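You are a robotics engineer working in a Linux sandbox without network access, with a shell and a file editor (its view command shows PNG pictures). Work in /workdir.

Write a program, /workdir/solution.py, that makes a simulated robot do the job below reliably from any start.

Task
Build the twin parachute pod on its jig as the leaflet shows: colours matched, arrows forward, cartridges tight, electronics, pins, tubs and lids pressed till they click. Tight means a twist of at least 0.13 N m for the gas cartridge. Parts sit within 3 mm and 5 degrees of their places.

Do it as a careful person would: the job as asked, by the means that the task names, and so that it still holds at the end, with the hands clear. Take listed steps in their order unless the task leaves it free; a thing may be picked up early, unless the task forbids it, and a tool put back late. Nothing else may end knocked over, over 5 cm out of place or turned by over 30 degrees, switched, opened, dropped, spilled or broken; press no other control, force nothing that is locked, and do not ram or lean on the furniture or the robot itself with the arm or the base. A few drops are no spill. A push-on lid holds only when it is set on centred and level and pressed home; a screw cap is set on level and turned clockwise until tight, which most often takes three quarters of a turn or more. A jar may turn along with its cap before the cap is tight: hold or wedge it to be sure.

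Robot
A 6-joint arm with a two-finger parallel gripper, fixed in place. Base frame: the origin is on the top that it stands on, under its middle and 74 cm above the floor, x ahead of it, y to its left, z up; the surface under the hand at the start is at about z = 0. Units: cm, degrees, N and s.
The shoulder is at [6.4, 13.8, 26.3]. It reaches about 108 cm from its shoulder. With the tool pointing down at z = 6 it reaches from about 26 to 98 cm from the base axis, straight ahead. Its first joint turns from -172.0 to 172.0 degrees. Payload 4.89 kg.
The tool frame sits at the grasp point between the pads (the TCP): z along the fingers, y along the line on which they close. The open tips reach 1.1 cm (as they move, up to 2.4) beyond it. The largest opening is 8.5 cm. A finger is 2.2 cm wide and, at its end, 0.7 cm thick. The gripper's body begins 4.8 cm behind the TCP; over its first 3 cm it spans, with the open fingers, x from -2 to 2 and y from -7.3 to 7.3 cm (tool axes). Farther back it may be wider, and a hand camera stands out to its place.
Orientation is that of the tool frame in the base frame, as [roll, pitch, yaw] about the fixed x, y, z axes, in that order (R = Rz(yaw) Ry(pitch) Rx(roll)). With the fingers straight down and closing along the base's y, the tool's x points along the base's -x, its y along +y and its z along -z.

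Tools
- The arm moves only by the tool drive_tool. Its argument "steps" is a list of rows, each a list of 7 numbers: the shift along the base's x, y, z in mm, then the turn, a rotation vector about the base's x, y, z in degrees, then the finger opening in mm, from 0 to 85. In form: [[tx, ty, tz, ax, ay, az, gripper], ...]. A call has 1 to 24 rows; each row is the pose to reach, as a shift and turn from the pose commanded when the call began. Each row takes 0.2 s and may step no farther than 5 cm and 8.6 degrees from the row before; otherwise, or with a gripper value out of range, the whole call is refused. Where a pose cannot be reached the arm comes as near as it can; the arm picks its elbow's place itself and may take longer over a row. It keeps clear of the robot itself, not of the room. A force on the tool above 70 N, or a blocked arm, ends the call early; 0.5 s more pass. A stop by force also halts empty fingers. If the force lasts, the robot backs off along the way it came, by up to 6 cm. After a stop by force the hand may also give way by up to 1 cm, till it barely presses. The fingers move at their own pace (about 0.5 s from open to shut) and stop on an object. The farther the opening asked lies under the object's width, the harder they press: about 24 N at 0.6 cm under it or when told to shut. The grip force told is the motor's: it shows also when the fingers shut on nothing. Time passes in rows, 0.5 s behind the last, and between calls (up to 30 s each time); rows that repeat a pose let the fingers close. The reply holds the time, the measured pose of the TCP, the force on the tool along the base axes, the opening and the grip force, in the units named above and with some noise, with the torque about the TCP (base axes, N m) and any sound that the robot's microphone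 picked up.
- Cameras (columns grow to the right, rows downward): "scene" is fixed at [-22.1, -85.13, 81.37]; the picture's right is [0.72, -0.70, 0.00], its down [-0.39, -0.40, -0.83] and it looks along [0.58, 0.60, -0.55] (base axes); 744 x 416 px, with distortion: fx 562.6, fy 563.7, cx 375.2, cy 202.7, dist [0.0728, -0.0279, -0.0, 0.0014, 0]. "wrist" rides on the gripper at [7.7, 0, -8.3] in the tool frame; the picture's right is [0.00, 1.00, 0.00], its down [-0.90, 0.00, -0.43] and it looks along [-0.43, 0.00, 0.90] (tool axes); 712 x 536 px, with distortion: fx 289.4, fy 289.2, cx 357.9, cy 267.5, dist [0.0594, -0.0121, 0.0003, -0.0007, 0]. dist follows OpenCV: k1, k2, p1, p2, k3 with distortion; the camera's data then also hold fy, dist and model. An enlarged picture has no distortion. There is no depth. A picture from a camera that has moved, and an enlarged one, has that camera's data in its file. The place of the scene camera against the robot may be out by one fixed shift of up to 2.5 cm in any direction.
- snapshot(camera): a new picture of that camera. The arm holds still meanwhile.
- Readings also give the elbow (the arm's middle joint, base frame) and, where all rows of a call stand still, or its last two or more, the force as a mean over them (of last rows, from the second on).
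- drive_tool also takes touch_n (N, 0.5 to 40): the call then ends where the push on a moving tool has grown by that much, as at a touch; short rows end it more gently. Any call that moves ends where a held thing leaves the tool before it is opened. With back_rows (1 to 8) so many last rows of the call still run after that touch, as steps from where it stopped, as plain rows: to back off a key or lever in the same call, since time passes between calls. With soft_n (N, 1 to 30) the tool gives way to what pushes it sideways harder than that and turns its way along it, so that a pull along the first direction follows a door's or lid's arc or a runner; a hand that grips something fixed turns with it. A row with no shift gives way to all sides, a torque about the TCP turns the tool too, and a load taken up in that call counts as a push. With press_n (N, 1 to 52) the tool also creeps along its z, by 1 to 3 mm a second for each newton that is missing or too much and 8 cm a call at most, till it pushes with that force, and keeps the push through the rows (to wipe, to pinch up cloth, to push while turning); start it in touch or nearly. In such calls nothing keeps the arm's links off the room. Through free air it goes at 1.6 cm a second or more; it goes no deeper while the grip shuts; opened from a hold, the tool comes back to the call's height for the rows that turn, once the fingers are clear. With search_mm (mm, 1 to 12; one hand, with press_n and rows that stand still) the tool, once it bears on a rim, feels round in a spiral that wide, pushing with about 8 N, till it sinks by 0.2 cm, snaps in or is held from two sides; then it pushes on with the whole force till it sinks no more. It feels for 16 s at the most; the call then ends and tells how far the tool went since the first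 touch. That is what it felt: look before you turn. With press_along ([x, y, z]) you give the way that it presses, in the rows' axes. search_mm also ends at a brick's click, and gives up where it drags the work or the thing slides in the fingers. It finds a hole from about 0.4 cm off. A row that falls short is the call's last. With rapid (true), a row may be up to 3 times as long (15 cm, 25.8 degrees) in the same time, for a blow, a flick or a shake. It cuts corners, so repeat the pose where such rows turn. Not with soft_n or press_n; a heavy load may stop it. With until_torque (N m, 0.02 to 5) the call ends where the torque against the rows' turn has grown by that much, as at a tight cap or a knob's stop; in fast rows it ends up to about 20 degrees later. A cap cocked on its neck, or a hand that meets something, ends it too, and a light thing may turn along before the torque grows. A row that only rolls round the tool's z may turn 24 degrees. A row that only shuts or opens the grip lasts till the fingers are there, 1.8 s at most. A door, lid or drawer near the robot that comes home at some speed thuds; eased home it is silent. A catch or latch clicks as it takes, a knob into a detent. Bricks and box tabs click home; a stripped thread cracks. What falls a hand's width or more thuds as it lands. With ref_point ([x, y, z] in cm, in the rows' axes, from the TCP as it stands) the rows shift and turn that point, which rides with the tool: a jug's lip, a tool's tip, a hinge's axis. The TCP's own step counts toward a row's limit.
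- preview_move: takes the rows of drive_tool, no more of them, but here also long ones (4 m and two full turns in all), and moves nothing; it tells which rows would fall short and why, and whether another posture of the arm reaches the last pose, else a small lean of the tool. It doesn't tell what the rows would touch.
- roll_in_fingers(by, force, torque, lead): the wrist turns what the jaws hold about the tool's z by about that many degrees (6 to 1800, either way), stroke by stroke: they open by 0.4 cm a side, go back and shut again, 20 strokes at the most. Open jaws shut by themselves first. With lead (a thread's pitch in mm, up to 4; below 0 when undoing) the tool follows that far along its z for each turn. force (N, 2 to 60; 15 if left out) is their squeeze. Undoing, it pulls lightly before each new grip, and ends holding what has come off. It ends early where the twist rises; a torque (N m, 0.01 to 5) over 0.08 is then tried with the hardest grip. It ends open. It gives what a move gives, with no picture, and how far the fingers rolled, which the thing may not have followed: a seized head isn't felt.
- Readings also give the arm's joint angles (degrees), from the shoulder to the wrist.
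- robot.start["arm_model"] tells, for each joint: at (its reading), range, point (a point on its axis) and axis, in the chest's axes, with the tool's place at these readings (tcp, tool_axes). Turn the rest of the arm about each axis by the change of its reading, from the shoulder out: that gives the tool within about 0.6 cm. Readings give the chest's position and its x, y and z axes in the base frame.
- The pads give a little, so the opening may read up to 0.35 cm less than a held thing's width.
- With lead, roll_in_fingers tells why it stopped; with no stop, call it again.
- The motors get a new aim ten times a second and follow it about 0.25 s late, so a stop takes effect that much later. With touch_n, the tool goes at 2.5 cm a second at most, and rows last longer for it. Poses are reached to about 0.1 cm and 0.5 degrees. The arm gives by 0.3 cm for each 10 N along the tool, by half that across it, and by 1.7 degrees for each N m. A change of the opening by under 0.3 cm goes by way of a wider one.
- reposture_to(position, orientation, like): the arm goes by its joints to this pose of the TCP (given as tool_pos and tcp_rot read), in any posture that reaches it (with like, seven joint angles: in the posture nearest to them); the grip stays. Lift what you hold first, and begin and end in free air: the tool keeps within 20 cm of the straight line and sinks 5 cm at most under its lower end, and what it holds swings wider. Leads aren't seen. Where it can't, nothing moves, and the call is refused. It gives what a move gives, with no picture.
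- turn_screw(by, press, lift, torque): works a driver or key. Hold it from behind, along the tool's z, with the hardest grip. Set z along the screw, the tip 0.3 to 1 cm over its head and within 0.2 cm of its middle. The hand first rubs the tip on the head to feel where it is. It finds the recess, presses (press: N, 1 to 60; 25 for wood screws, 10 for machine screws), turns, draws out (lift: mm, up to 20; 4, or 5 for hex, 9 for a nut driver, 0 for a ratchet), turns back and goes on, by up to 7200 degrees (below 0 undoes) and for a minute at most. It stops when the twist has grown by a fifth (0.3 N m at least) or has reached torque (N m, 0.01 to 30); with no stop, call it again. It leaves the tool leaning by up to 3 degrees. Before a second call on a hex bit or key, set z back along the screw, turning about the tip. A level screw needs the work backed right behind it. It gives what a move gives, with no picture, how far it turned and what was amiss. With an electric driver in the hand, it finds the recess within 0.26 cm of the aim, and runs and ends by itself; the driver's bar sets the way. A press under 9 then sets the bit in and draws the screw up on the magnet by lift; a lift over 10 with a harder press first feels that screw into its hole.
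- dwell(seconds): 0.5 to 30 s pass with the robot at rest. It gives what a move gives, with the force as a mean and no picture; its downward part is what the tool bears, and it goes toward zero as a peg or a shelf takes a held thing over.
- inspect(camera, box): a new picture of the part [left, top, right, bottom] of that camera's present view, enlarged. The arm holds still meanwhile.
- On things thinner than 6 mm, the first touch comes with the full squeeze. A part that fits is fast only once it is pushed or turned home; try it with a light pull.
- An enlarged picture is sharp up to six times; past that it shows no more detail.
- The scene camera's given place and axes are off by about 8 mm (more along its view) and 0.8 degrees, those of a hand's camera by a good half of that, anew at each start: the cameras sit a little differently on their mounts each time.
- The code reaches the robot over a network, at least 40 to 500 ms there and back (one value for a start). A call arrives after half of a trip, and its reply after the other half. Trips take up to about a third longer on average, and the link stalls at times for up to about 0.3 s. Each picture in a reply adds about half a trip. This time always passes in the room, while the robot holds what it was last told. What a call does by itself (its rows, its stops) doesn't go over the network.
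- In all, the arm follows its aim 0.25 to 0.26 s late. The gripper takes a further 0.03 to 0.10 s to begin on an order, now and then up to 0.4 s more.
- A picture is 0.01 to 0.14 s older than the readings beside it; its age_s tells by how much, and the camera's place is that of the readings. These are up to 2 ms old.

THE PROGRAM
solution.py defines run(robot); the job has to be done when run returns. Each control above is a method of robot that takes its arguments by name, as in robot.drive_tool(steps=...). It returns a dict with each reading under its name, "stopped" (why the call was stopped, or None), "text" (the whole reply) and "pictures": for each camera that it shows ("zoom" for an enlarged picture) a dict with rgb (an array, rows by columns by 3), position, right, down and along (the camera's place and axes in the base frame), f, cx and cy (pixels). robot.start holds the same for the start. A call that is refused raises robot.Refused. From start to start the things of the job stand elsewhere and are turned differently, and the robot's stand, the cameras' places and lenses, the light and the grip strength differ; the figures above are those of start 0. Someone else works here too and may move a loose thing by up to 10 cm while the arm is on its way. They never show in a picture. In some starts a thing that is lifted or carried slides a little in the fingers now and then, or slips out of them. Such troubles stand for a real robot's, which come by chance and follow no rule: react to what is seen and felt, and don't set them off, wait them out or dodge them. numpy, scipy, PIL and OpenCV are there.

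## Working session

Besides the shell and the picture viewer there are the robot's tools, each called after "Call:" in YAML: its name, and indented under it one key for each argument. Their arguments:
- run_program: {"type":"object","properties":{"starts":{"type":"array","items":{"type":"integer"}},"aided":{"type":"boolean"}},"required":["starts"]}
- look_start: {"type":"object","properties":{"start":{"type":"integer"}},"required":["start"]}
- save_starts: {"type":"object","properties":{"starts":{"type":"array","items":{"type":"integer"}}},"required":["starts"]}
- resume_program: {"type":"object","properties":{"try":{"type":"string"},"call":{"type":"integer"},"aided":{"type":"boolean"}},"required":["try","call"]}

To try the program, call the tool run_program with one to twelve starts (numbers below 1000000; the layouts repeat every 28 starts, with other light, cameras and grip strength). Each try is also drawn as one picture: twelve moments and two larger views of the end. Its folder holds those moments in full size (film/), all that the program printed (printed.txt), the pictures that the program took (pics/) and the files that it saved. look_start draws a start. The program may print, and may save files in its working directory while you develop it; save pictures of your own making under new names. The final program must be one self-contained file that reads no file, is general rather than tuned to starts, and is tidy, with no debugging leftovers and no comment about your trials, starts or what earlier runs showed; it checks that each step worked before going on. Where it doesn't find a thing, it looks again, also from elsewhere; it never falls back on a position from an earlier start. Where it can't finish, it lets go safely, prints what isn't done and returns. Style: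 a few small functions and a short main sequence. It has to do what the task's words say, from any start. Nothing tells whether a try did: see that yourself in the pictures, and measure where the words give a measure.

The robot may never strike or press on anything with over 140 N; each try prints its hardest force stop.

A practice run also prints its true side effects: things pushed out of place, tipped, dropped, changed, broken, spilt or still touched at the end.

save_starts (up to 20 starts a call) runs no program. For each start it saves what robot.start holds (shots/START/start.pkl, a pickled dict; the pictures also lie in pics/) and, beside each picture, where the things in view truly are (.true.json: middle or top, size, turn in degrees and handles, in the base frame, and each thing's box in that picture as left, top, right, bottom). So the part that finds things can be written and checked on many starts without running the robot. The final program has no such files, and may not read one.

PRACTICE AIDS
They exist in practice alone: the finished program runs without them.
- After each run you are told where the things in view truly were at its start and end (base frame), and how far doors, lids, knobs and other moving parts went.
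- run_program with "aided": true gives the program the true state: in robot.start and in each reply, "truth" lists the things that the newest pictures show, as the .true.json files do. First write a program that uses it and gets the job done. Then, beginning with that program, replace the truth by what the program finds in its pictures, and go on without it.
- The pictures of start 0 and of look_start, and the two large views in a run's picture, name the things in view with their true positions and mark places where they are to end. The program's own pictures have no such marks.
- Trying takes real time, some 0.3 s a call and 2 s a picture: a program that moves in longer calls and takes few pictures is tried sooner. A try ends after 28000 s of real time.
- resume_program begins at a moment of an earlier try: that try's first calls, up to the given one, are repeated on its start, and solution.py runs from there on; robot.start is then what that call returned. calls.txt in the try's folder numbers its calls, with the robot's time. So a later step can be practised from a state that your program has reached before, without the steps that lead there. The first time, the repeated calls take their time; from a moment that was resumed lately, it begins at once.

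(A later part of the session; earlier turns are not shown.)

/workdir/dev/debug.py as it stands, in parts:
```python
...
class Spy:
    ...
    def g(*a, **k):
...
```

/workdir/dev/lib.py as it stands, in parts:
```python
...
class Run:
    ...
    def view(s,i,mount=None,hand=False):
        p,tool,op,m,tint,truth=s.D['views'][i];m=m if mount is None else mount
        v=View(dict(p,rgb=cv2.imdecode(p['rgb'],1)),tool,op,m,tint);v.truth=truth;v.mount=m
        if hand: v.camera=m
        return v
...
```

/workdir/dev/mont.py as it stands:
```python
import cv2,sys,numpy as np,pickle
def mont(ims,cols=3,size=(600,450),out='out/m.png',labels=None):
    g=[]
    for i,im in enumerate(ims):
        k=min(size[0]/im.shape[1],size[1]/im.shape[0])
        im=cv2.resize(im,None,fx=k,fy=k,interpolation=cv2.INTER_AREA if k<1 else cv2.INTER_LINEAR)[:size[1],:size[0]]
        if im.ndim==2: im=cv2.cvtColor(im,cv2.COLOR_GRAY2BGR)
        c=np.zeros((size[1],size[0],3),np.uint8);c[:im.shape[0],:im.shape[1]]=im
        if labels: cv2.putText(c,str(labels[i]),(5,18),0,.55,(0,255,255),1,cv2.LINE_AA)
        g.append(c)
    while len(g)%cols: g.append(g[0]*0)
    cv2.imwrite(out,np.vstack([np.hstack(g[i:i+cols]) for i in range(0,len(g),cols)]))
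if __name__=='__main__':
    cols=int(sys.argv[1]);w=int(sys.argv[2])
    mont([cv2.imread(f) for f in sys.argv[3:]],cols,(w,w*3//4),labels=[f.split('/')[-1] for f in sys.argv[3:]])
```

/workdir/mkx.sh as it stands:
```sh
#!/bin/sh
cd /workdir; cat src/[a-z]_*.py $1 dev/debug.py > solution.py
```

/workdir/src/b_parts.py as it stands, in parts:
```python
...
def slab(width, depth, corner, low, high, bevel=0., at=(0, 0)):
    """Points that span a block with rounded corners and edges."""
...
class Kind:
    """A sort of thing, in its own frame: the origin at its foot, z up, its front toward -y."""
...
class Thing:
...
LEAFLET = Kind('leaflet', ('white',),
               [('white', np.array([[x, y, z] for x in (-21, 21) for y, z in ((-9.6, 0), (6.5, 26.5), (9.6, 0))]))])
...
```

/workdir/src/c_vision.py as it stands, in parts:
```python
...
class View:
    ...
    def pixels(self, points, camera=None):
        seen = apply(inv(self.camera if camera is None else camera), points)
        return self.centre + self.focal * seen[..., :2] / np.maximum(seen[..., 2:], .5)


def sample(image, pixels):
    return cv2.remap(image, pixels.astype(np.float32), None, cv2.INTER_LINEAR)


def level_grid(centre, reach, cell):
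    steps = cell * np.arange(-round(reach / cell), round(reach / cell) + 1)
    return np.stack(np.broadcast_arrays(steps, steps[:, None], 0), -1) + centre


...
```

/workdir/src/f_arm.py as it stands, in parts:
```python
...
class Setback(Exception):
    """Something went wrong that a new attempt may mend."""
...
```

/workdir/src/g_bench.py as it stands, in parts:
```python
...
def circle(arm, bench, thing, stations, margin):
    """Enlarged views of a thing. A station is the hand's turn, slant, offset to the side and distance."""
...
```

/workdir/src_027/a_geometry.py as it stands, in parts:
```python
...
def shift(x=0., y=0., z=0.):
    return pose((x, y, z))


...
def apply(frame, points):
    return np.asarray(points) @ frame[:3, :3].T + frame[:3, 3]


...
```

Call:
run_program:
  starts: [148,156,170,159,179,158]
  aided: true

```text
start 148: the program ran to its end; ended at 1162 s after 588 calls; force stops 0; side effects: none; picture: runs/035_start148/film.png
truly, at the start (base frame, cm): carrier plate middle [0.0, 36.8, 2.9], turned 45.0 degrees; white piston middle [61.4, 77.5, 1.4], turned 29.0 degrees; orange packed parachute middle [38.7, 79.0, 2.7], turned -140.0 degrees; white piston middle [45.1, 49.6, 1.4], turned -42.0 degrees; blue packed parachute middle [22.2, 98.0, 1.9], turned 30.0 degrees; green trigger unit middle [-18.8, 46.3, 1.0], turned 15.0 degrees; yellow backup battery middle [-1.1, 66.0, 0.9], turned 121.0 degrees; gas cartridge middle [45.4, 86.9, 1.2], turned -90.0 degrees; gas cartridge middle [30.7, 73.9, 1.2], turned -42.0 degrees; orange tub middle [47.2, 72.8, 5.0], turned 161.0 degrees; blue tub middle [32.4, 90.2, 4.2], turned 55.0 degrees; orange lid middle [39.4, 62.5, 0.8], turned -134.0 degrees; blue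 lid middle [23.0, 45.4, 0.8], turned -65.0 degrees; red safety pin middle [-11.9, 41.4, 1.8], turned -129.0 degrees; red safety pin middle [24.4, 58.3, 2.4], turned -87.0 degrees
truly, at the end (base frame, cm): carrier plate middle [16.6, 61.1, 3.1], turned 45.0 degrees; green trigger unit middle [14.6, 63.1, 3.3], turned 45.0 degrees; yellow backup battery middle [19.4, 58.3, 3.2], turned 45.0 degrees; orange tub middle [10.3, 58.3, 7.3], turned 180.0 degrees; blue tub middle [19.4, 67.5, 6.5], turned 90.0 degrees; orange lid middle [10.3, 58.3, 12.5], turned 45.0 degrees; blue lid middle [19.4, 67.5, 10.9], turned 45.0 degrees; red safety pin middle [24.5, 63.1, 4.3], turned -175.0 degrees; red safety pin middle [14.6, 53.2, 4.3], turned -157.0 degrees; leaflet middle [-11.7, 75.9, 13.3], turned 44.0 degrees
The pod is built.

start 156: the program ran to its end; ended at 996 s after 539 calls; force stops 0; side effects: none; picture: runs/035_start156/film.png
truly, at the start (base frame, cm): carrier plate middle [35.5, -16.4, 2.2], turned -161.0 degrees; white piston middle [40.5, -83.1, 1.4], turned -1.0 degrees; orange packed parachute middle [45.7, -51.7, 2.7], turned 7.0 degrees; white piston middle [13.8, -80.2, 1.4], turned 92.0 degrees; blue packed parachute middle [26.6, -93.5, 1.9], turned -179.0 degrees; green trigger unit middle [7.6, -52.8, 1.0], turned 56.0 degrees; yellow backup battery middle [43.5, -40.3, 0.9], turned -106.0 degrees; gas cartridge middle [18.9, -48.6, 1.2], turned 45.0 degrees; gas cartridge middle [52.0, -69.4, 1.2], turned -77.0 degrees; orange tub middle [44.7, -67.7, 5.0], turned -67.0 degrees; blue tub middle [60.6, -75.7, 4.2], turned 56.0 degrees; orange lid middle [16.7, -64.2, 0.8], turned -7.0 degrees; blue lid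 middle [30.8, -74.6, 0.8], turned -70.0 degrees; red safety pin middle [14.1, -44.9, 1.8], turned 44.0 degrees; red safety pin middle [38.1, -41.0, 1.8], turned 88.0 degrees; leaflet middle [62.0, -43.0, 13.3], turned -87.0 degrees
truly, at the end (base frame, cm): carrier plate middle [31.5, -55.0, 3.1], turned -90.0 degrees; green trigger unit middle [34.3, -55.0, 3.3], turned -90.0 degrees; yellow backup battery middle [27.5, -55.0, 3.2], turned -90.0 degrees; orange tub middle [34.0, -48.5, 7.3], turned -90.0 degrees; blue tub middle [34.0, -61.5, 6.5], turned 0.0 degrees; orange lid middle [34.0, -48.5, 12.5], turned -90.0 degrees; blue lid middle [34.0, -61.5, 10.9], turned -90.0 degrees; red safety pin middle [27.3, -48.0, 4.3], turned 44.0 degrees; red safety pin middle [27.3, -62.0, 4.3], turned 74.0 degrees; leaflet middle [62.0, -43.0, 13.3], turned -87.0 degrees
The pod is built.

start 170: the program ran to its end; ended at 1059 s after 526 calls; force stops 0; side effects: none; picture: runs/035_start170/film.png
truly, at the start (base frame, cm): carrier plate middle [36.8, 0.0, 2.9], turned -45.0 degrees; white piston middle [77.2, -49.1, 1.4], turned -162.0 degrees; orange packed parachute middle [90.0, -28.3, 2.7], turned 34.0 degrees; white piston middle [91.6, -53.1, 1.4], turned 63.0 degrees; blue packed parachute middle [93.3, -42.6, 1.9], turned -15.0 degrees; yellow backup battery middle [36.5, -29.1, 0.9], turned -180.0 degrees; gas cartridge middle [72.0, -8.5, 1.2], turned -5.0 degrees; gas cartridge middle [67.0, -45.8, 1.2], turned -104.0 degrees; orange tub middle [92.1, -12.2, 5.0], turned 139.0 degrees; blue tub middle [88.3, -19.4, 4.2], turned -40.0 degrees; orange lid middle [80.4, -24.0, 0.8], turned -60.0 degrees; blue lid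 middle [75.4, -37.5, 0.8], turned 157.0 degrees; red safety pin middle [50.3, -11.4, 2.4], turned 32.0 degrees; red safety pin middle [69.0, -4.7, 1.8], turned 163.0 degrees
truly, at the end (base frame, cm): carrier plate middle [61.2, -16.6, 3.1], turned -45.0 degrees; green trigger unit middle [63.1, -14.6, 3.3], turned -45.0 degrees; yellow backup battery middle [58.3, -19.4, 3.2], turned -45.0 degrees; orange tub middle [58.3, -10.2, 7.3], turned 45.0 degrees; blue tub middle [67.5, -19.4, 6.5], turned -45.0 degrees; orange lid middle [58.3, -10.2, 12.5], turned -45.0 degrees; blue lid middle [67.5, -19.4, 10.9], turned -44.0 degrees; red safety pin middle [53.2, -14.6, 4.3], turned 67.0 degrees; red safety pin middle [63.1, -24.5, 4.3], turned 132.0 degrees; leaflet middle [74.4, 12.5, 13.3], turned -38.0 degrees
The pod is built.

start 159: the program ran to its end; ended at 1507 s after 770 calls; force stops 0; side effects: none; picture: runs/035_start159/film.png
truly, at the start (base frame, cm): carrier plate middle [33.9, -17.1, 2.3], turned -109.0 degrees; white piston middle [21.7, -84.5, 1.4], turned -83.0 degrees; orange packed parachute middle [33.7, -75.7, 2.7], turned -81.0 degrees; white piston middle [12.9, -67.8, 1.4], turned 125.0 degrees; blue packed parachute middle [21.3, -71.7, 1.9], turned 85.0 degrees; green trigger unit middle [6.2, -41.5, 1.0], turned 6.0 degrees; yellow backup battery middle [54.4, -28.6, 0.9], turned -165.0 degrees; gas cartridge middle [40.8, -45.2, 1.2], turned 142.0 degrees; gas cartridge middle [10.4, -91.9, 1.2], turned -6.0 degrees; orange tub middle [34.3, -91.9, 5.0], turned -165.0 degrees; blue tub middle [48.0, -93.6, 4.2], turned 138.0 degrees; orange lid middle [15.7, -37.8, 0.8], turned 165.0 degrees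; blue lid middle [7.6, -57.5, 0.8], turned -14.0 degrees; red safety pin middle [42.5, -51.2, 1.8], turned -90.0 degrees; red safety pin middle [24.9, -46.3, 2.4], turned -165.0 degrees; leaflet middle [55.7, -55.6, 13.3], turned -91.0 degrees
truly, at the end (base frame, cm): carrier plate middle [31.5, -55.0, 3.1], turned -90.0 degrees; green trigger unit middle [34.3, -55.0, 3.3], turned -90.0 degrees; yellow backup battery middle [27.5, -55.0, 3.2], turned -90.0 degrees; orange tub middle [34.0, -48.5, 7.3], turned 180.0 degrees; blue tub middle [34.0, -61.5, 6.5], turned 134.0 degrees; orange lid middle [34.0, -48.5, 12.5], turned -90.0 degrees; blue lid middle [34.0, -61.5, 10.9], turned -90.0 degrees; red safety pin middle [27.3, -62.0, 4.3], turned -119.0 degrees; red safety pin middle [27.3, -48.0, 4.3], turned -84.0 degrees; leaflet middle [55.7, -55.6, 13.3], turned -91.0 degrees
The pod is built.

start 179: the program ran to its end; ended at 1343 s after 622 calls; force stops 0; side effects: none; picture: runs/035_start179/film.png
truly, at the start (base frame, cm): carrier plate middle [10.6, -45.2, 2.9], turned -117.0 degrees; white piston middle [11.7, -75.0, 1.4], turned -12.0 degrees; orange packed parachute middle [35.3, -63.4, 2.7], turned 47.0 degrees; white piston middle [12.4, -83.1, 1.4], turned 145.0 degrees; blue packed parachute middle [-0.7, -89.7, 1.9], turned -92.0 degrees; green trigger unit middle [4.9, -51.4, 1.0], turned -146.0 degrees; yellow backup battery middle [36.1, -40.2, 0.9], turned 144.0 degrees; gas cartridge middle [-1.6, -81.5, 1.2], turned -32.0 degrees; gas cartridge middle [27.9, -92.5, 1.2], turned -61.0 degrees; orange tub middle [41.4, -96.3, 5.0], turned -58.0 degrees; blue tub middle [36.7, -77.5, 4.2], turned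 117.0 degrees; orange lid middle [5.8, -63.4, 0.8], turned -165.0 degrees; blue lid middle [24.1, -74.8, 0.8], turned 46.0 degrees; red safety pin middle [36.6, -21.6, 1.8], turned 80.0 degrees; red safety pin middle [29.5, -50.3, 1.8], turned 148.0 degrees
truly, at the end (base frame, cm): carrier plate middle [21.5, -55.0, 3.1], turned -90.0 degrees; green trigger unit middle [24.3, -55.0, 3.3], turned -90.0 degrees; yellow backup battery middle [17.5, -55.0, 3.2], turned -90.0 degrees; orange tub middle [24.0, -48.5, 7.3], turned -90.0 degrees; blue tub middle [24.0, -61.5, 6.5], turned 90.0 degrees; orange lid middle [24.0, -48.5, 12.5], turned -90.0 degrees; blue lid middle [24.0, -61.5, 10.9], turned -90.0 degrees; red safety pin middle [17.3, -62.0, 4.3], turned 49.0 degrees; red safety pin middle [17.3, -48.0, 4.3], turned 74.0 degrees; leaflet middle [51.4, -50.7, 13.3], turned -91.0 degrees
The pod is built.

start 158: the program ran to its end; ended at 864 s after 436 calls; force stops 0; side effects: none; picture: runs/035_start158/film.png
truly, at the start (base frame, cm): carrier plate middle [35.3, -18.1, 2.2], turned -158.0 degrees; white piston middle [72.4, -42.6, 1.4], turned 154.0 degrees; orange packed parachute middle [74.5, -23.1, 2.7], turned -59.0 degrees; white piston middle [82.3, -44.4, 1.4], turned 36.0 degrees; blue packed parachute middle [77.6, -51.5, 1.9], turned 42.0 degrees; green trigger unit middle [39.0, 7.1, 1.0], turned -133.0 degrees; yellow backup battery middle [41.4, 0.9, 0.9], turned -46.0 degrees; gas cartridge middle [71.0, -15.1, 1.2], turned 166.0 degrees; gas cartridge middle [71.6, -29.4, 1.2], turned 77.0 degrees; orange tub middle [62.6, -8.7, 5.0], turned 96.0 degrees; blue tub middle [64.3, -34.6, 4.2],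 turned -171.0 degrees; orange lid middle [47.3, -38.9, 0.8], turned -113.0 degrees; blue lid middle [50.5, -55.4, 0.8], turned 174.0 degrees; red safety pin middle [55.1, -1.2, 1.8], turned -53.0 degrees; red safety pin middle [47.7, 1.5, 1.8], turned 9.0 degrees
truly, at the end (base frame, cm): carrier plate middle [54.1, -16.6, 3.1], turned -45.0 degrees; green trigger unit middle [56.1, -14.6, 3.3], turned -45.0 degrees; yellow backup battery middle [51.3, -19.4, 3.2], turned -45.0 degrees; orange tub middle [51.3, -10.2, 7.3], turned 90.0 degrees; blue tub middle [60.5, -19.4, 6.5], turned 180.0 degrees; orange lid middle [51.3, -10.2, 12.5], turned -45.0 degrees; blue lid middle [60.5, -19.4, 10.9], turned -45.0 degrees; red safety pin middle [56.1, -24.5, 4.3], turned -82.0 degrees; red safety pin middle [46.2, -14.6, 4.3], turned -22.0 degrees; leaflet middle [65.7, 13.7, 13.3], turned -51.0 degrees
The pod is built.
```

```bash
cd /workdir; cp -r src src_035; ./dg '035*'; ./fd 035_start159 035_start179 035_start148
```

```text
035_start148 | 42:survey 15/15 | 52:set_down | 110:moved safety pin 2 (at battery) | 168:rec pin [v39] 0.0 | 168:look_around | 196:!the fingers did not get hold of the safety pin. | 198:look_around | 228:set_down | 230:slid#1 safety pin v56 0.8 1° s0.53 | 233:slid#2 safety pin v57 0.7 3° s0.77 | 244:moved safety pin 4 (at pin) | 251:slid#1 safety pin v60 0.3 1° s0.89 | 298:set_down | 506:moved orange lid 7 (at orange lid) | 511:rec orange lid [v112] 0.14 | 511:look_around
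035_start156 | 41:survey 15/15 | 57:slid#2 plate v16 0.3 3° s0.90 | 60:!the plate left the fingers. | 62:look_around | 309:heard thud | 309:!the piston left the fingers. | 311:look_around | 397:slid#2 orange tub v86 0.4 0° s0.92
035_start158 | 41:survey 15/15
035_start159 | 41:survey 15/15 | 50:set_down | 165:rec pin [v39] 0.0 | 165:look_around | 194:set_down | 196:slid#1 safety pin v48 0.0 0° s0.35 | 200:slid#2 safety pin v49 0.0 0° s0.35 | 213:moved safety pin 4 (at pin) | 224:set_down | 248:moved safety pin 4 (at pin) | 263:set_down | 286:moved safety pin 5 (at pin) | 292:moved safety pin 2 (at pin) | 298:set_down | 300:slid#1 safety pin v63 0.5 0° s0.87 | 321:moved safety pin 4 (at pin) | 334:set_down | 352:moved safety pin 4 (at pin) | 362:!the safety pin left the fingers. | 364:look_around | 390:moved safety pin 2 (at pin) | 401:set_down | 403:slid#1 safety pin v82 0.5 1° s0.96 | 422:moved safety pin 4 (at pin) | 436:set_down | 459:moved safety pin 4 (at pin) | 517:set_down
035_start170 | 40:survey 15/15 | 52:set_down | 147:moved trigger unit 7 (at trigger unit) | 147:rec trigger unit [v36] 0.0 | 147:look_around | 200:rec pin [v48] 0.0 | 200:look_around | 263:slid#1 safety pin v62 0.2 3° s0.94 | 380:rec orange tub [v85] 0.49 | 405:rec blue tub [v90] 0.41
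035_start179 | 43:survey 14/15 | 53:set_down | 81:!the plate left the fingers. | 83:look_around | 191:survey 13/13 | 191:look_around | 327:set_down | 330:heard thud | 330:!the gas cartridge left the fingers. | 332:look_around | 449:slid#2 orange tub v103 0.5 3° s0.79 | 518:heard thud | 518:!the blue parachute left the fingers. | 520:look_around
035_start159 | 23 plate: sd | 160 pin: ex.49/91 sd*5 lost ex.33/91(e1,88) sd*2 | 506 cartridge: sd | 741 blid: ok
035_start179 | 24 plate: sd lost ex.70/0 | 173 trigger unit: SURVEY ex.85/0 | 316 cartridge: sd lost ex.42/0 | 503 bparachute: lost ex.80/0 | 592 blid: ok
035_start148 | 24 plate: sd | 163 pin: ex.69/91 MISS ex.71/91 sd | 288 cartridge: sd | 498 olid: ex.82/0 | 558 blid: ok
```

```bash
cd /workdir && for r in 035_start148 035_start159 035_start170 035_start179; do W=150 ./lg $r 54 63 'load|>' | tail -5; done; W=150 ./lg 034_start141 130 165 'load|>' | tail -12 | head -6; W=230 ./lg 035_start159 186 260 'choose|previ|set_down' | sed 's/ERR.*> ->/->/; s/{} None F None w None would fall short//' | cut -c1-130 | uniq -f1 | head -24
```

```text
 57 103 load v16 slid [-0. -0. 0.] [.04 -0. 0.] <safety pin .97 [33.59 52.6 4.12] y-15.0 t[-.4 0.] ERR [-.01 .01 .1] yaw -102.0 tilt 1> w 1.6
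 58 106 > drive {'touch_n': 2.5} [33.65, 52.63, 5.21] F [.5, .4, .0] w 1.6 
 59 108 > drive {'touch_n': 2} [33.7, 52.6, 4.76] F [.5, -.5, .5] w 1.6 row 6: touch ro
 60 110 > drive {'press_n': 2, 'soft_n': 1} [33.71, 52.61, 4.76] F [-.7, .5, 1.5] w 1.6 
 61 112 > drive {'press_n': 1, 'soft_n': 1} [33.7, 52.61, 4.76] F [-.2, -.5, .1] w 1.6 
 56 102 > drive {'touch_n': 2.5} [15.51, -59.0, 5.31] F [.1, -1.3, -.4] w 1.62 
 57 105 > drive {'touch_n': 2} [15.54, -58.99, 4.77] F [-.7, .7, .2] w 1.62 row 8: touch ro
 58 107 > drive {'press_n': 2, 'soft_n': 1} [15.54, -59.0, 4.77] F [-.4, 1.3, 2.5] w 1.62 
 59 109 > drive {'press_n': 1, 'soft_n': 1} [15.55, -59.0, 4.77] F [.2, .6, .6] w 1.62 
 63 112 choose_grasp <plate .66 [33.85 -16.96 1.57] y-109.6 t[4.1 10.6] ERR [.09 .09 .01] yaw -109.0 tilt 11> -> <grasp w4.7 tilt 9 final True> v16 cp
 57 101 load v16 slid [-.01 0. .01] [-.01 -0. -0.] <safety pin .90 [52.76 -36.33 3.93] y-29.7 t[-.2 .1] ERR [.07 -.02 .11] yaw 2.0 tilt 0> w 1.6
 58 105 > drive {'touch_n': 2.5} [52.5, -36.14, 5.47] F [.0, -.4, -.6] w 1.6 
 59 107 > drive {'touch_n': 2} [52.57, -36.23, 4.86] F [-.6, -.4, .5] w 1.6 row 8: touch ro
 60 109 > drive {'press_n': 2, 'soft_n': 1} [52.57, -36.24, 4.85] F [-.1, .8, 2.5] w 1.6 
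 61 111 > drive {'press_n': 1, 'soft_n': 1} [52.57, -36.24, 4.86] F [.4, .3, .4] w 1.6 
 58 121 load v16 slid [-0. -0. 0.] [.03 -0. -0.] <safety pin .96 [35.49 -51.07 4.01] y-59.8 t[.1 .3] ERR [0. -.07 .09] yaw 88.0 tilt 0> w 1.62
 59 125 > drive {'touch_n': 2.5} [35.48, -50.88, 5.33] F [.3, .0, 1.0] w 1.62 
 60 127 > drive {'touch_n': 2} [35.42, -50.97, 4.72] F [-.3, -.1, .0] w 1.62 row 7: touch ro
 61 129 > drive {'press_n': 2, 'soft_n': 1} [35.43, -50.98, 4.72] F [.3, .3, 2.1] w 1.62 
 62 131 > drive {'press_n': 1, 'soft_n': 1} [35.43, -50.98, 4.72] F [-.4, 1.4, 2.6] w 1.62 
 150 257 pick <safety pin .00 [54.04 -37.86 .08] y-30.0 t[-0. 0.] ERR [.04 .04 .06] yaw -171.0 tilt 0> <grasp w1.6 tilt 0 final False>
 151 258 > drive {'touch_n': 6} [53.9, -37.95, 6.48] F [.3, .4, .3] w 2.73 
 152 260 > drive {'touch_n': 6} [54.14, -37.76, 6.58] F [-.3, -.7, -.2] w 2.73 
 153 261 > drive {'touch_n': 6} [54.04, -37.78, 6.55] F [-.2, -.3, .2] w 2.73 
 154 263 > drive {'touch_n': 4} [54.15, -37.77, 4.79] F [.8, -.1, .5] w 2.72 
 157 266 load v35 slid [-.03 -.1 -.01] [2.46 -.01 -.01] <safety pin .91 [54.06 -37.95 2.13] y-30.0 t[.6 2.3] ERR [.03 .04 .11] yaw -170.0 tilt 2> w 1.
 186 318 choose_grasp <safety pin .49 [17.89 -66.97 .82] y22.9 t[87.6 25.1] -> <grasp w2.1 tilt 999 final False> v45 cpu 1.0
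 194 343 set_down [61.26 -24.56 .86] y-67.1 t[25.1 -87.6]
 208 371 > previ : row 6, 7, 8, 9 (row 6: the arm would meet the robot's body; short by 2.5 cm and .0 degrees;
 210 371 choose_grasp <safety pin .00 [61.26 -24.56 .79] y-74.0 t[24.8 -86.5] -> <grasp w1.6 tilt 40 final True> v49 cpu .9
 215 382 choose_grasp <safety pin .00 [61.1 -22.94 .74] y-38.5 t[64.2 -64.9] -> <grasp w1.6 tilt 99 final False> v50 cpu .8
 224 405 set_down [59.55 -26.83 .79] y180.0 t[-90. 0.]
 238 429 > previ : row 6, 7, 8, 9, 10 (row 6: the arm would meet the robot's body; short by 2.2 cm and .0 degr
 240 429 > previ : row 6, 7, 8, 9, 10 (row 6: the arm would meet the robot's body; short by 3.0 cm and .0 degr
 242 429 > previ : row 6, 7, 8, 9 (row 6: the arm would meet the robot's body; short by 2.5 cm and .0 degrees;
 244 429 choose_grasp <safety pin .00 [59.55 -26.83 .79] y180.0 t[-90. 0.] -> <grasp w1.6 tilt 40 final True> v54 cpu 1.0
 250 445 > previ : row 6, 7, 8, 9, 10 (row 6: the arm would meet the robot's body; short by 2.3 cm and .0 degr
 252 445 choose_grasp <safety pin .00 [59.62 -26.84 .77] y-173.9 t[-91.6 -.1] -> <grasp w1.6 tilt 89 final False> v55 cpu .8
```

```bash
cd /workdir && cat > dev/holder.py <<'EOF'


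# ================= look at the holder (development only)
def install(arm, bench, kind):
    t = Thing(Kind('h', (), [(None, slab(8.4, 2.6, 0, 0, 1.8))]), bench.jig.place @ shift(-24.3, 12))
    bench.leaflet = Thing(LEAFLET, bench.jig.place @ shift(0, 30))
    circle(arm, bench, t, [(turn, -20, 0, 13) for turn in (-135, -45, 45, 135)], 2)
    raise Setback('end of test')
EOF
./mkx.sh dev/holder.py
```

```text
(no output)
```

Call:
run_program:
  starts: [176]
  aided: true

```text
start 176: the program ran to its end; ended at 62 s after 39 calls; force stops 0; side effects: none; picture: runs/036_start176/film.png
truly, at the start (base frame, cm): carrier plate middle [0.0, 36.8, 2.9], turned 45.0 degrees; white piston middle [61.4, 77.5, 1.4], turned 29.0 degrees; orange packed parachute middle [38.7, 79.0, 2.7], turned -140.0 degrees; white piston middle [45.1, 49.6, 1.4], turned -42.0 degrees; blue packed parachute middle [22.1, 98.0, 1.9], turned 30.0 degrees; green trigger unit middle [-18.8, 46.3, 1.0], turned 15.0 degrees; yellow backup battery middle [-1.1, 66.0, 0.9], turned 121.0 degrees; gas cartridge middle [45.4, 86.9, 1.2], turned -90.0 degrees; gas cartridge middle [30.7, 73.9, 1.2], turned -42.0 degrees; orange tub middle [47.1, 72.8, 5.0], turned 161.0 degrees; blue tub middle [32.4, 90.2, 4.2], turned 55.0 degrees; orange lid middle [39.4, 62.5, 0.8], turned -134.0 degrees; blue lid middle [22.9, 45.4, 0.8], turned -65.0 degrees; red safety pin middle [-11.9, 41.4, 1.8], turned -129.0 degrees; red safety pin middle [24.4, 58.4, 2.4], turned -87.0 degrees; leaflet middle [-11.8, 75.8, 13.3], turned 44.0 degrees
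truly, at the end (base frame, cm): carrier plate middle [0.0, 36.8, 2.9], turned 45.0 degrees; white piston middle [61.4, 77.5, 1.4], turned 29.0 degrees; orange packed parachute middle [38.7, 79.0, 2.7], turned -140.0 degrees; white piston middle [45.1, 49.6, 1.4], turned -42.0 degrees; blue packed parachute middle [22.1, 98.0, 1.9], turned 30.0 degrees; green trigger unit middle [-18.8, 46.3, 1.0], turned 15.0 degrees; yellow backup battery middle [-1.1, 66.0, 0.9], turned 121.0 degrees; gas cartridge middle [45.4, 86.9, 1.2], turned -90.0 degrees; gas cartridge middle [30.7, 73.9, 1.2], turned -42.0 degrees; orange tub middle [47.1, 72.8, 5.0], turned 161.0 degrees; blue tub middle [32.4, 90.2, 4.2], turned 55.0 degrees; orange lid middle [39.4, 62.5, 0.8], turned -134.0 degrees; blue lid middle [22.9, 45.4, 0.8], turned -65.0 degrees; red safety pin middle [-11.9, 41.4, 1.8], turned -129.0 degrees; red safety pin middle [24.4, 58.4, 2.4], turned -87.0 degrees; leaflet middle [-11.8, 75.8, 13.3], turned 44.0 degrees
Stopped: end of test. Not fitted: plate, battery, trigger unit, safety
```

```bash
cd /workdir && cat > dev/t31.py <<'EOF'
exec(open('/workdir/dev/lib.py').read())
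R=Run('036*');J=[g for g in R.fits if g[1]=='jig'][-1][4][1];n=len(R.D['views']);V=[R.view(i) for i in range(n-4,n)]
z=float(sys.argv[1]);g=level_grid((-24.3,12,z),6,.02)[170:-170]
ims=[sample(v.rgb,v.pixels(apply(J,g)))[...,::-1].clip(0,255).astype(np.uint8).copy() for v in V]
cv2.imwrite('out/a.png',np.vstack([np.hstack(ims[:2]),np.hstack(ims[2:])]))
EOF
python3 dev/t31.py 1.6
```

```text
(no output)
```

View /workdir/out/a.png

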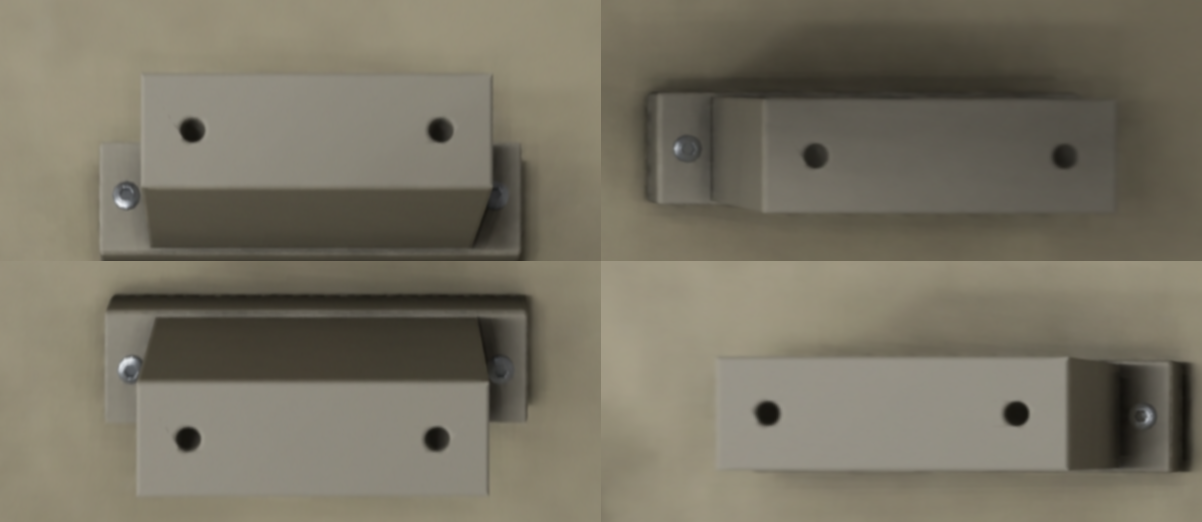

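```bash
cd /workdir && cat dev/t31.py && cat src/a_geometry.py src/b_parts.py
```

```text
exec(open('/workdir/dev/lib.py').read())
R=Run('036*');J=[g for g in R.fits if g[1]=='jig'][-1][4][1];n=len(R.D['views']);V=[R.view(i) for i in range(n-4,n)]
z=float(sys.argv[1]);g=level_grid((-24.3,12,z),6,.02)[170:-170]
ims=[sample(v.rgb,v.pixels(apply(J,g)))[...,::-1].clip(0,255).astype(np.uint8).copy() for v in V]
cv2.imwrite('out/a.png',np.vstack([np.hstack(ims[:2]),np.hstack(ims[2:])]))
"""Builds the twin parachute pod on its jig. Lengths are cm, angles degrees, poses 4 x 4 matrices."""
import re
from contextlib import suppress
from dataclasses import dataclass, replace
from itertools import product
from operator import attrgetter, itemgetter

import cv2
import numpy as np
from numpy.linalg import inv, norm
from scipy.spatial.transform import Rotation


# ---------------------------------------------------------------- geometry

UP = np.array([0., 0., 1.])
RANDOM = np.random.default_rng(0)
first, sureness = itemgetter(0), attrgetter('score')


def pose(place=(0, 0, 0), turn=(0, 0, 0)):
    frame = np.eye(4)
    frame[:3, :3] = cv2.Rodrigues(np.radians(np.asarray(turn, float)))[0]
    frame[:3, 3] = place
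    return frame


def shift(x=0., y=0., z=0.):
    return pose((x, y, z))


def spin(x=0., y=0., z=0.):
    return pose(turn=(x, y, z))


def attitude_of(frame):
    return pose(-frame[:3, 3]) @ frame


def apply(frame, points):
    return np.asarray(points) @ frame[:3, :3].T + frame[:3, 3]


def between(a, b):
    """The shift and the turn, in base axes, that lead from pose a to pose b."""
    return b[:3, 3] - a[:3, 3], Rotation.from_matrix(b[:3, :3] @ a[:3, :3].T).as_rotvec(degrees=True)


def line(a, b, pace):
    """The poses that lead straight from a to b, in steps no longer than pace and than a row may turn."""
    step, turn = between(a, b)
    shares = np.linspace(0, 1, int(max(norm(step) / pace, norm(turn) / 8)) + 2)[1:]
    return [pose(a[:3, 3] + share * step, share * turn) @ pose(-a[:3, 3]) @ a for share in shares]


def heading(vector):
    return np.degrees(np.arctan2(vector[1], vector[0]))


def wrap(angle):
    return (angle + 180) % 360 - 180


def swing(a, b):
    """The smallest turn that takes direction a to direction b."""
    axis = np.cross(a, b)
    return axis / (norm(axis) + 1e-12) * np.degrees(np.arctan2(norm(axis), np.dot(a, b)))


def lean(frame):
    return np.degrees(np.arccos(np.clip(frame[2, 2], -1, 1)))


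def apart(a, b):
    """The level distance between two poses."""
    return norm(a[:2, 3] - b[:2, 3])


def ramp(value, zero, one):
    return np.clip((value - zero) / (one - zero), 0, 1)


# ---------------------------------------------------------------- the things of the job

def slab(width, depth, corner, low, high, bevel=0., at=(0, 0)):
    """Points that span a block with rounded corners and edges."""
    angles = np.radians(np.add.outer([0, 90, 180, 270], np.linspace(0, 90, 13))).ravel()
    middles = np.repeat([[1, 1], [-1, 1], [-1, -1], [1, -1]], 13, 0) * [width / 2 - corner, depth / 2 - corner] + at
    arc = np.linspace(0, np.pi / 2, 4 if bevel else 1)
    levels = {(corner - inset, z) for inset, rise in zip(bevel * (1 - np.cos(arc)), bevel * (1 - np.sin(arc)))
              for z in (low + rise, high - rise)}
    return np.vstack([np.c_[middles + radius * np.c_[np.cos(angles), np.sin(angles)], np.full(52, z)]
                      for radius, z in levels])


def drum(radius, low, high, bevel=0., at=(0, 0)):
    return slab(2 * radius, 2 * radius, radius, low, high, bevel, at)


def octagon(apothem, low, high, at=(0, 0)):
    corners = apothem / np.cos(np.pi / 8) * np.exp(1j * np.pi / 8 * np.arange(1, 16, 2)) + complex(*at)
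    return np.array([[c.real, c.imag, z] for c in corners for z in (low, high)])


def arrow(x, tail, neck, tip, shaft, head, z):
    """The seven corners of a printed arrow, in their order."""
    outline = [(-shaft, tail), (-shaft, neck), (-head, neck), (0, tip), (head, neck), (shaft, neck), (shaft, tail)]
    return np.array([[x + dx, y, z] for dx, y in outline])


FACES = np.array([(spin(z=around) @ spin(y=-rise))[:3, 0]
                  for around, rise in product(np.arange(0, 360, 22.5), (0, 30, 60))] + [UP, -UP])


@dataclass(eq=False)
class Kind:
    """A sort of thing, in its own frame: the origin at its foot, z up, its front toward -y."""
    name: str
    colours: tuple          # the colours along its outline
    pieces: list            # (colour, points) of its convex pieces; without a colour only their edges are used
    marks: tuple = ()       # the same for the flat marks on its top and its foot
    repeat: float = 360     # it looks the same after this turn; 0 if it is round
    sides: int = 24         # from how many sides it can be gripped
    tips: float = 0         # the height of the fingertips when it is gripped
    slant: float = 40       # how far the hand may lean while it seats it
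    entry: float = 0        # how far over its seat it begins to engage
    slack: float = .3       # how far over its seat it may be when the hand has done its part
    clicks: bool = False

    def __post_init__(self):
        self.pieces += self.marks
        self.points = np.vstack([points for _, points in self.pieces])
        self.height = self.points[:, 2].max()
        self.radius = norm(self.points[:, :2], axis=1).max()
        self.middle = UP * self.height / 2
        self.size = norm(self.points - self.middle, axis=1).max()
        self.bounds = np.array([(points @ FACES.T).max(0) for _, points in self.pieces])


@dataclass(eq=False)
class Thing:
    kind: Kind
    place: np.ndarray
    score: float = 0

    @property
    def middle(self):
        return apply(self.place, self.kind.middle)

    @property
    def bulk(self):
        return apply(self.place, 2.9 * UP) if self.kind is PIN else self.middle

    @property
    def points(self):
        return apply(self.place, self.kind.points)

    def covers(self, other):
        """Whether, seen from above, the other's middle lies within this thing."""
        return self.distances([np.r_[other.middle[:2], self.middle[2]]])[0] < .3

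    def mimics(self, find):
        """Whether a find may be just another look of this thing or, on the plate, of the boss that is near its colour."""
        if self.kind is PLATE:
            return self.covers(find) and (apply(inv(self.place), find.middle)[0] > 0) == ('blue' in find.kind.colours)
        return self.covers(find) or find.covers(self)

    def distances(self, points):
        """How far each of the points is from the thing; below zero inside it."""
        heights = apply(inv(self.place), points) @ FACES.T
        return (heights[:, None] - self.kind.bounds).max(2).min(1)


PEGS = [(-10.2, 5.7), (10.2, 5.7), (4.5, -5.6)]
BAYS = {'orange': (-6.5, 2.5), 'blue': (6.5, 2.5)}
SOCKETS = [(-7, -4.2), (7, -4.2)]
VENTS = [(.4 * np.cos(a), .4 * np.sin(a)) for a in np.arange(6) * np.pi / 3]
CANOPY = np.array([[1.3 * np.cos(a), .1 + 1.3 * np.sin(a), 1.74] for a in np.linspace(0, np.pi, 25)])


def tub(colour, height):
    low, high = .246 * height, .795 * height
    return Kind(colour + ' tub', (colour, 'dark'),
                [('dark', octagon(2.9, 0, low)), (colour, octagon(2.92, low, high)),
                 ('dark', octagon(2.9, high, height))] + [(None, octagon(2.6, z, z)) for z in (0, height)],
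                repeat=45, sides=8, tips=height - 3.5, slant=50, entry=3.8, clicks=True)


def parachute(colour, height):
    a, b, c, d = np.add.outer([.3 * height, .7 * height], [-.21, .21]).ravel()
    return Kind(colour + ' parachute', (colour,),
                [(colour, np.r_[drum(2.3, .05, a, .32), drum(2.38, a, a)]), (None, drum(2.4, a, b)),
                 (colour, drum(2.38, b, c)), (None, drum(2.4, c, d)),
                 (colour, np.r_[drum(2.38, d, d), drum(2.3, d, height - .05, .32)])],
                repeat=0, tips=height - 1.5, slant=50, entry=height + .8, slack=2.9)


def lid(colour):
    return Kind(colour + ' lid', (colour,),
                [(colour, drum(2.5, 0, .55)), (colour, drum(2.99, .55, 1.61, .2))], [('white', CANOPY)],
                tips=.7, slant=30, entry=.6, clicks=True)


JIG = Kind('jig', ('white',),
           [('steel', slab(24, 17, .12, 0, .6, .1, (0, -1))), ('dark', arrow(0, -6.4, -8.03, -9.2, .31, .85, .62)),
            ('pale', slab(21.6, 12.6, .15, .6, 2, .1))] + [(None, drum(.2, 2, 2.75, .1, at)) for at in PEGS])
LEAFLET = Kind('leaflet', ('white',),
               [('white', np.array([[x, y, z] for x in (-21, 21) for y, z in ((-9.6, 0), (6.5, 26.5), (9.6, 0))]))])
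PLATE = Kind('plate', ('dark', 'orange', 'blue'),
             [('dark', slab(22, 13, .6, .03, .03))] + [(None, drum(.23, .04, .04, at=at)) for at in PEGS]
             + [(c, np.r_[octagon(2.555, .03, .8, at), octagon(2.355, 1, 1, at)]) for c, at in BAYS.items()]
             + [(None, drum(.3, 1.83, 1.83, at=at)) for at in BAYS.values()]
             + [(None, drum(r, z, z, at=at)) for at in SOCKETS for r, z in ((.89, 1.62), (.34, 1.63))],
             sides=2, tips=.12, slant=20, entry=.75)
BATTERY = Kind('battery', ('yellow',),
               [('yellow', slab(5, 1.81, .33, 0, 1.73, .33))], [('dark', arrow(0, .6, 0, -.6, .156, .43, 1.745))],
               sides=4, tips=.8, entry=.7, clicks=True)
TRIGGER = Kind('trigger unit', ('green',),
               [('green', slab(3.98, 2.98, .2, 0, 1.92, .2))], [('white', arrow(-.6, .9, 0, -.9, .238, .66, 1.93))],
               sides=4, tips=.8, entry=.7, clicks=True)
PIN = Kind('safety pin', ('red',),
           [(None, drum(.2, 0, 1.36, .1)), ('red', drum(.4, 1.36, 2.44, .05)), ('red', drum(.79, 2.44, 3.56, .07))],
           repeat=0, tips=2.2, slant=50, entry=1.4, clicks=True)
CARTRIDGE = Kind('gas cartridge', ('yellow',),
                 [('yellow', np.r_[drum(1.1, 0, 2.2, .1), drum(.8, 2.2, 2.4, .1)])],
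                 [('dark', drum(.116, 2.41, 2.41, at=at)) for at in VENTS] + [(None, drum(.45, 0, 0))],
                 repeat=60, tips=.7, slant=0, entry=.8, slack=.46)
PISTON = Kind('piston', ('white',), [('pale', drum(2.47, 0, 2.8, .15))], [(None, drum(1.22, 0, 0))],
              repeat=0, tips=1, entry=2.4)
TUBS = {'orange': tub('orange', 10), 'blue': tub('blue', 8.4)}
PARACHUTES = {'orange': parachute('orange', 5.4), 'blue': parachute('blue', 3.8)}
LIDS = {colour: lid(colour) for colour in BAYS}
CLIPS = Kind('clips', (), [(None, slab(1.2, depth, 0, 0, .7, at=(side * x, y)))
                           for x, y, depth in ((1.73, 2.8, 3.6), (2.2, -4, 2.4)) for side in (-1, 1)])
PLATE_GRIP, PLATE_GRIP_WIDTH = shift(y=2.2) @ spin(z=90), 4.66      # across the trigger unit's clips

# What the arm has to keep clear of: the robot's stand, and the bench's furniture in the jig's frame.
STAND = Kind('robot stand', (), [(None, slab(36, 40, 0, 0, 5, at=(-5, 0))), (None, drum(8.5, 0, 33, at=(6, 0))),
                                 (None, drum(7, 0, 150, at=(-12, -13)))])
FURNITURE = [Kind(name, (), [(None, slab(width, depth, 0, 0, height, at=at)) for width, depth, height, at in blocks])
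             for name, blocks in {'pegboard': [(140, 30, 150, (0, 56))], 'wall': [(30, 200, 200, (83, 0))],
                                  'mug': [(14, 10, 10, (-53, 33))], 'rope': [(30, 10, 5, (48, 35))],
                                  'pin holder': [(8.4, 2.6, 1.8, (-24.3, 12))],
                                  'plate stand': [(18, 9, .5, (-29, -5.5)), (1.8, 8, 1.8, (-35.6, -5.5)),
                                                  (1.8, 8, 1.8, (-22.6, -5.5))]}.items()]

# The leaflet's steps: each part with its seat in the plate's frame.
STEPS = ([(PLATE, (0, 0, 0)), (BATTERY, (0, -4, 0)), (TRIGGER, (0, 2.8, 0))]
         + [(PIN, (*at, .2)) for at in SOCKETS]
         + [(kind, (*at, 1)) for kind in (CARTRIDGE, PISTON) for at in BAYS.values()]
         + [(TUBS[colour], (*at, 0)) for colour, at in BAYS.items()]
         + [(PARACHUTES[colour], (*at, 3.8)) for colour, at in BAYS.items()]
         + [(LIDS[colour], (*at, TUBS[colour].height - .6)) for colour, at in BAYS.items()])
```

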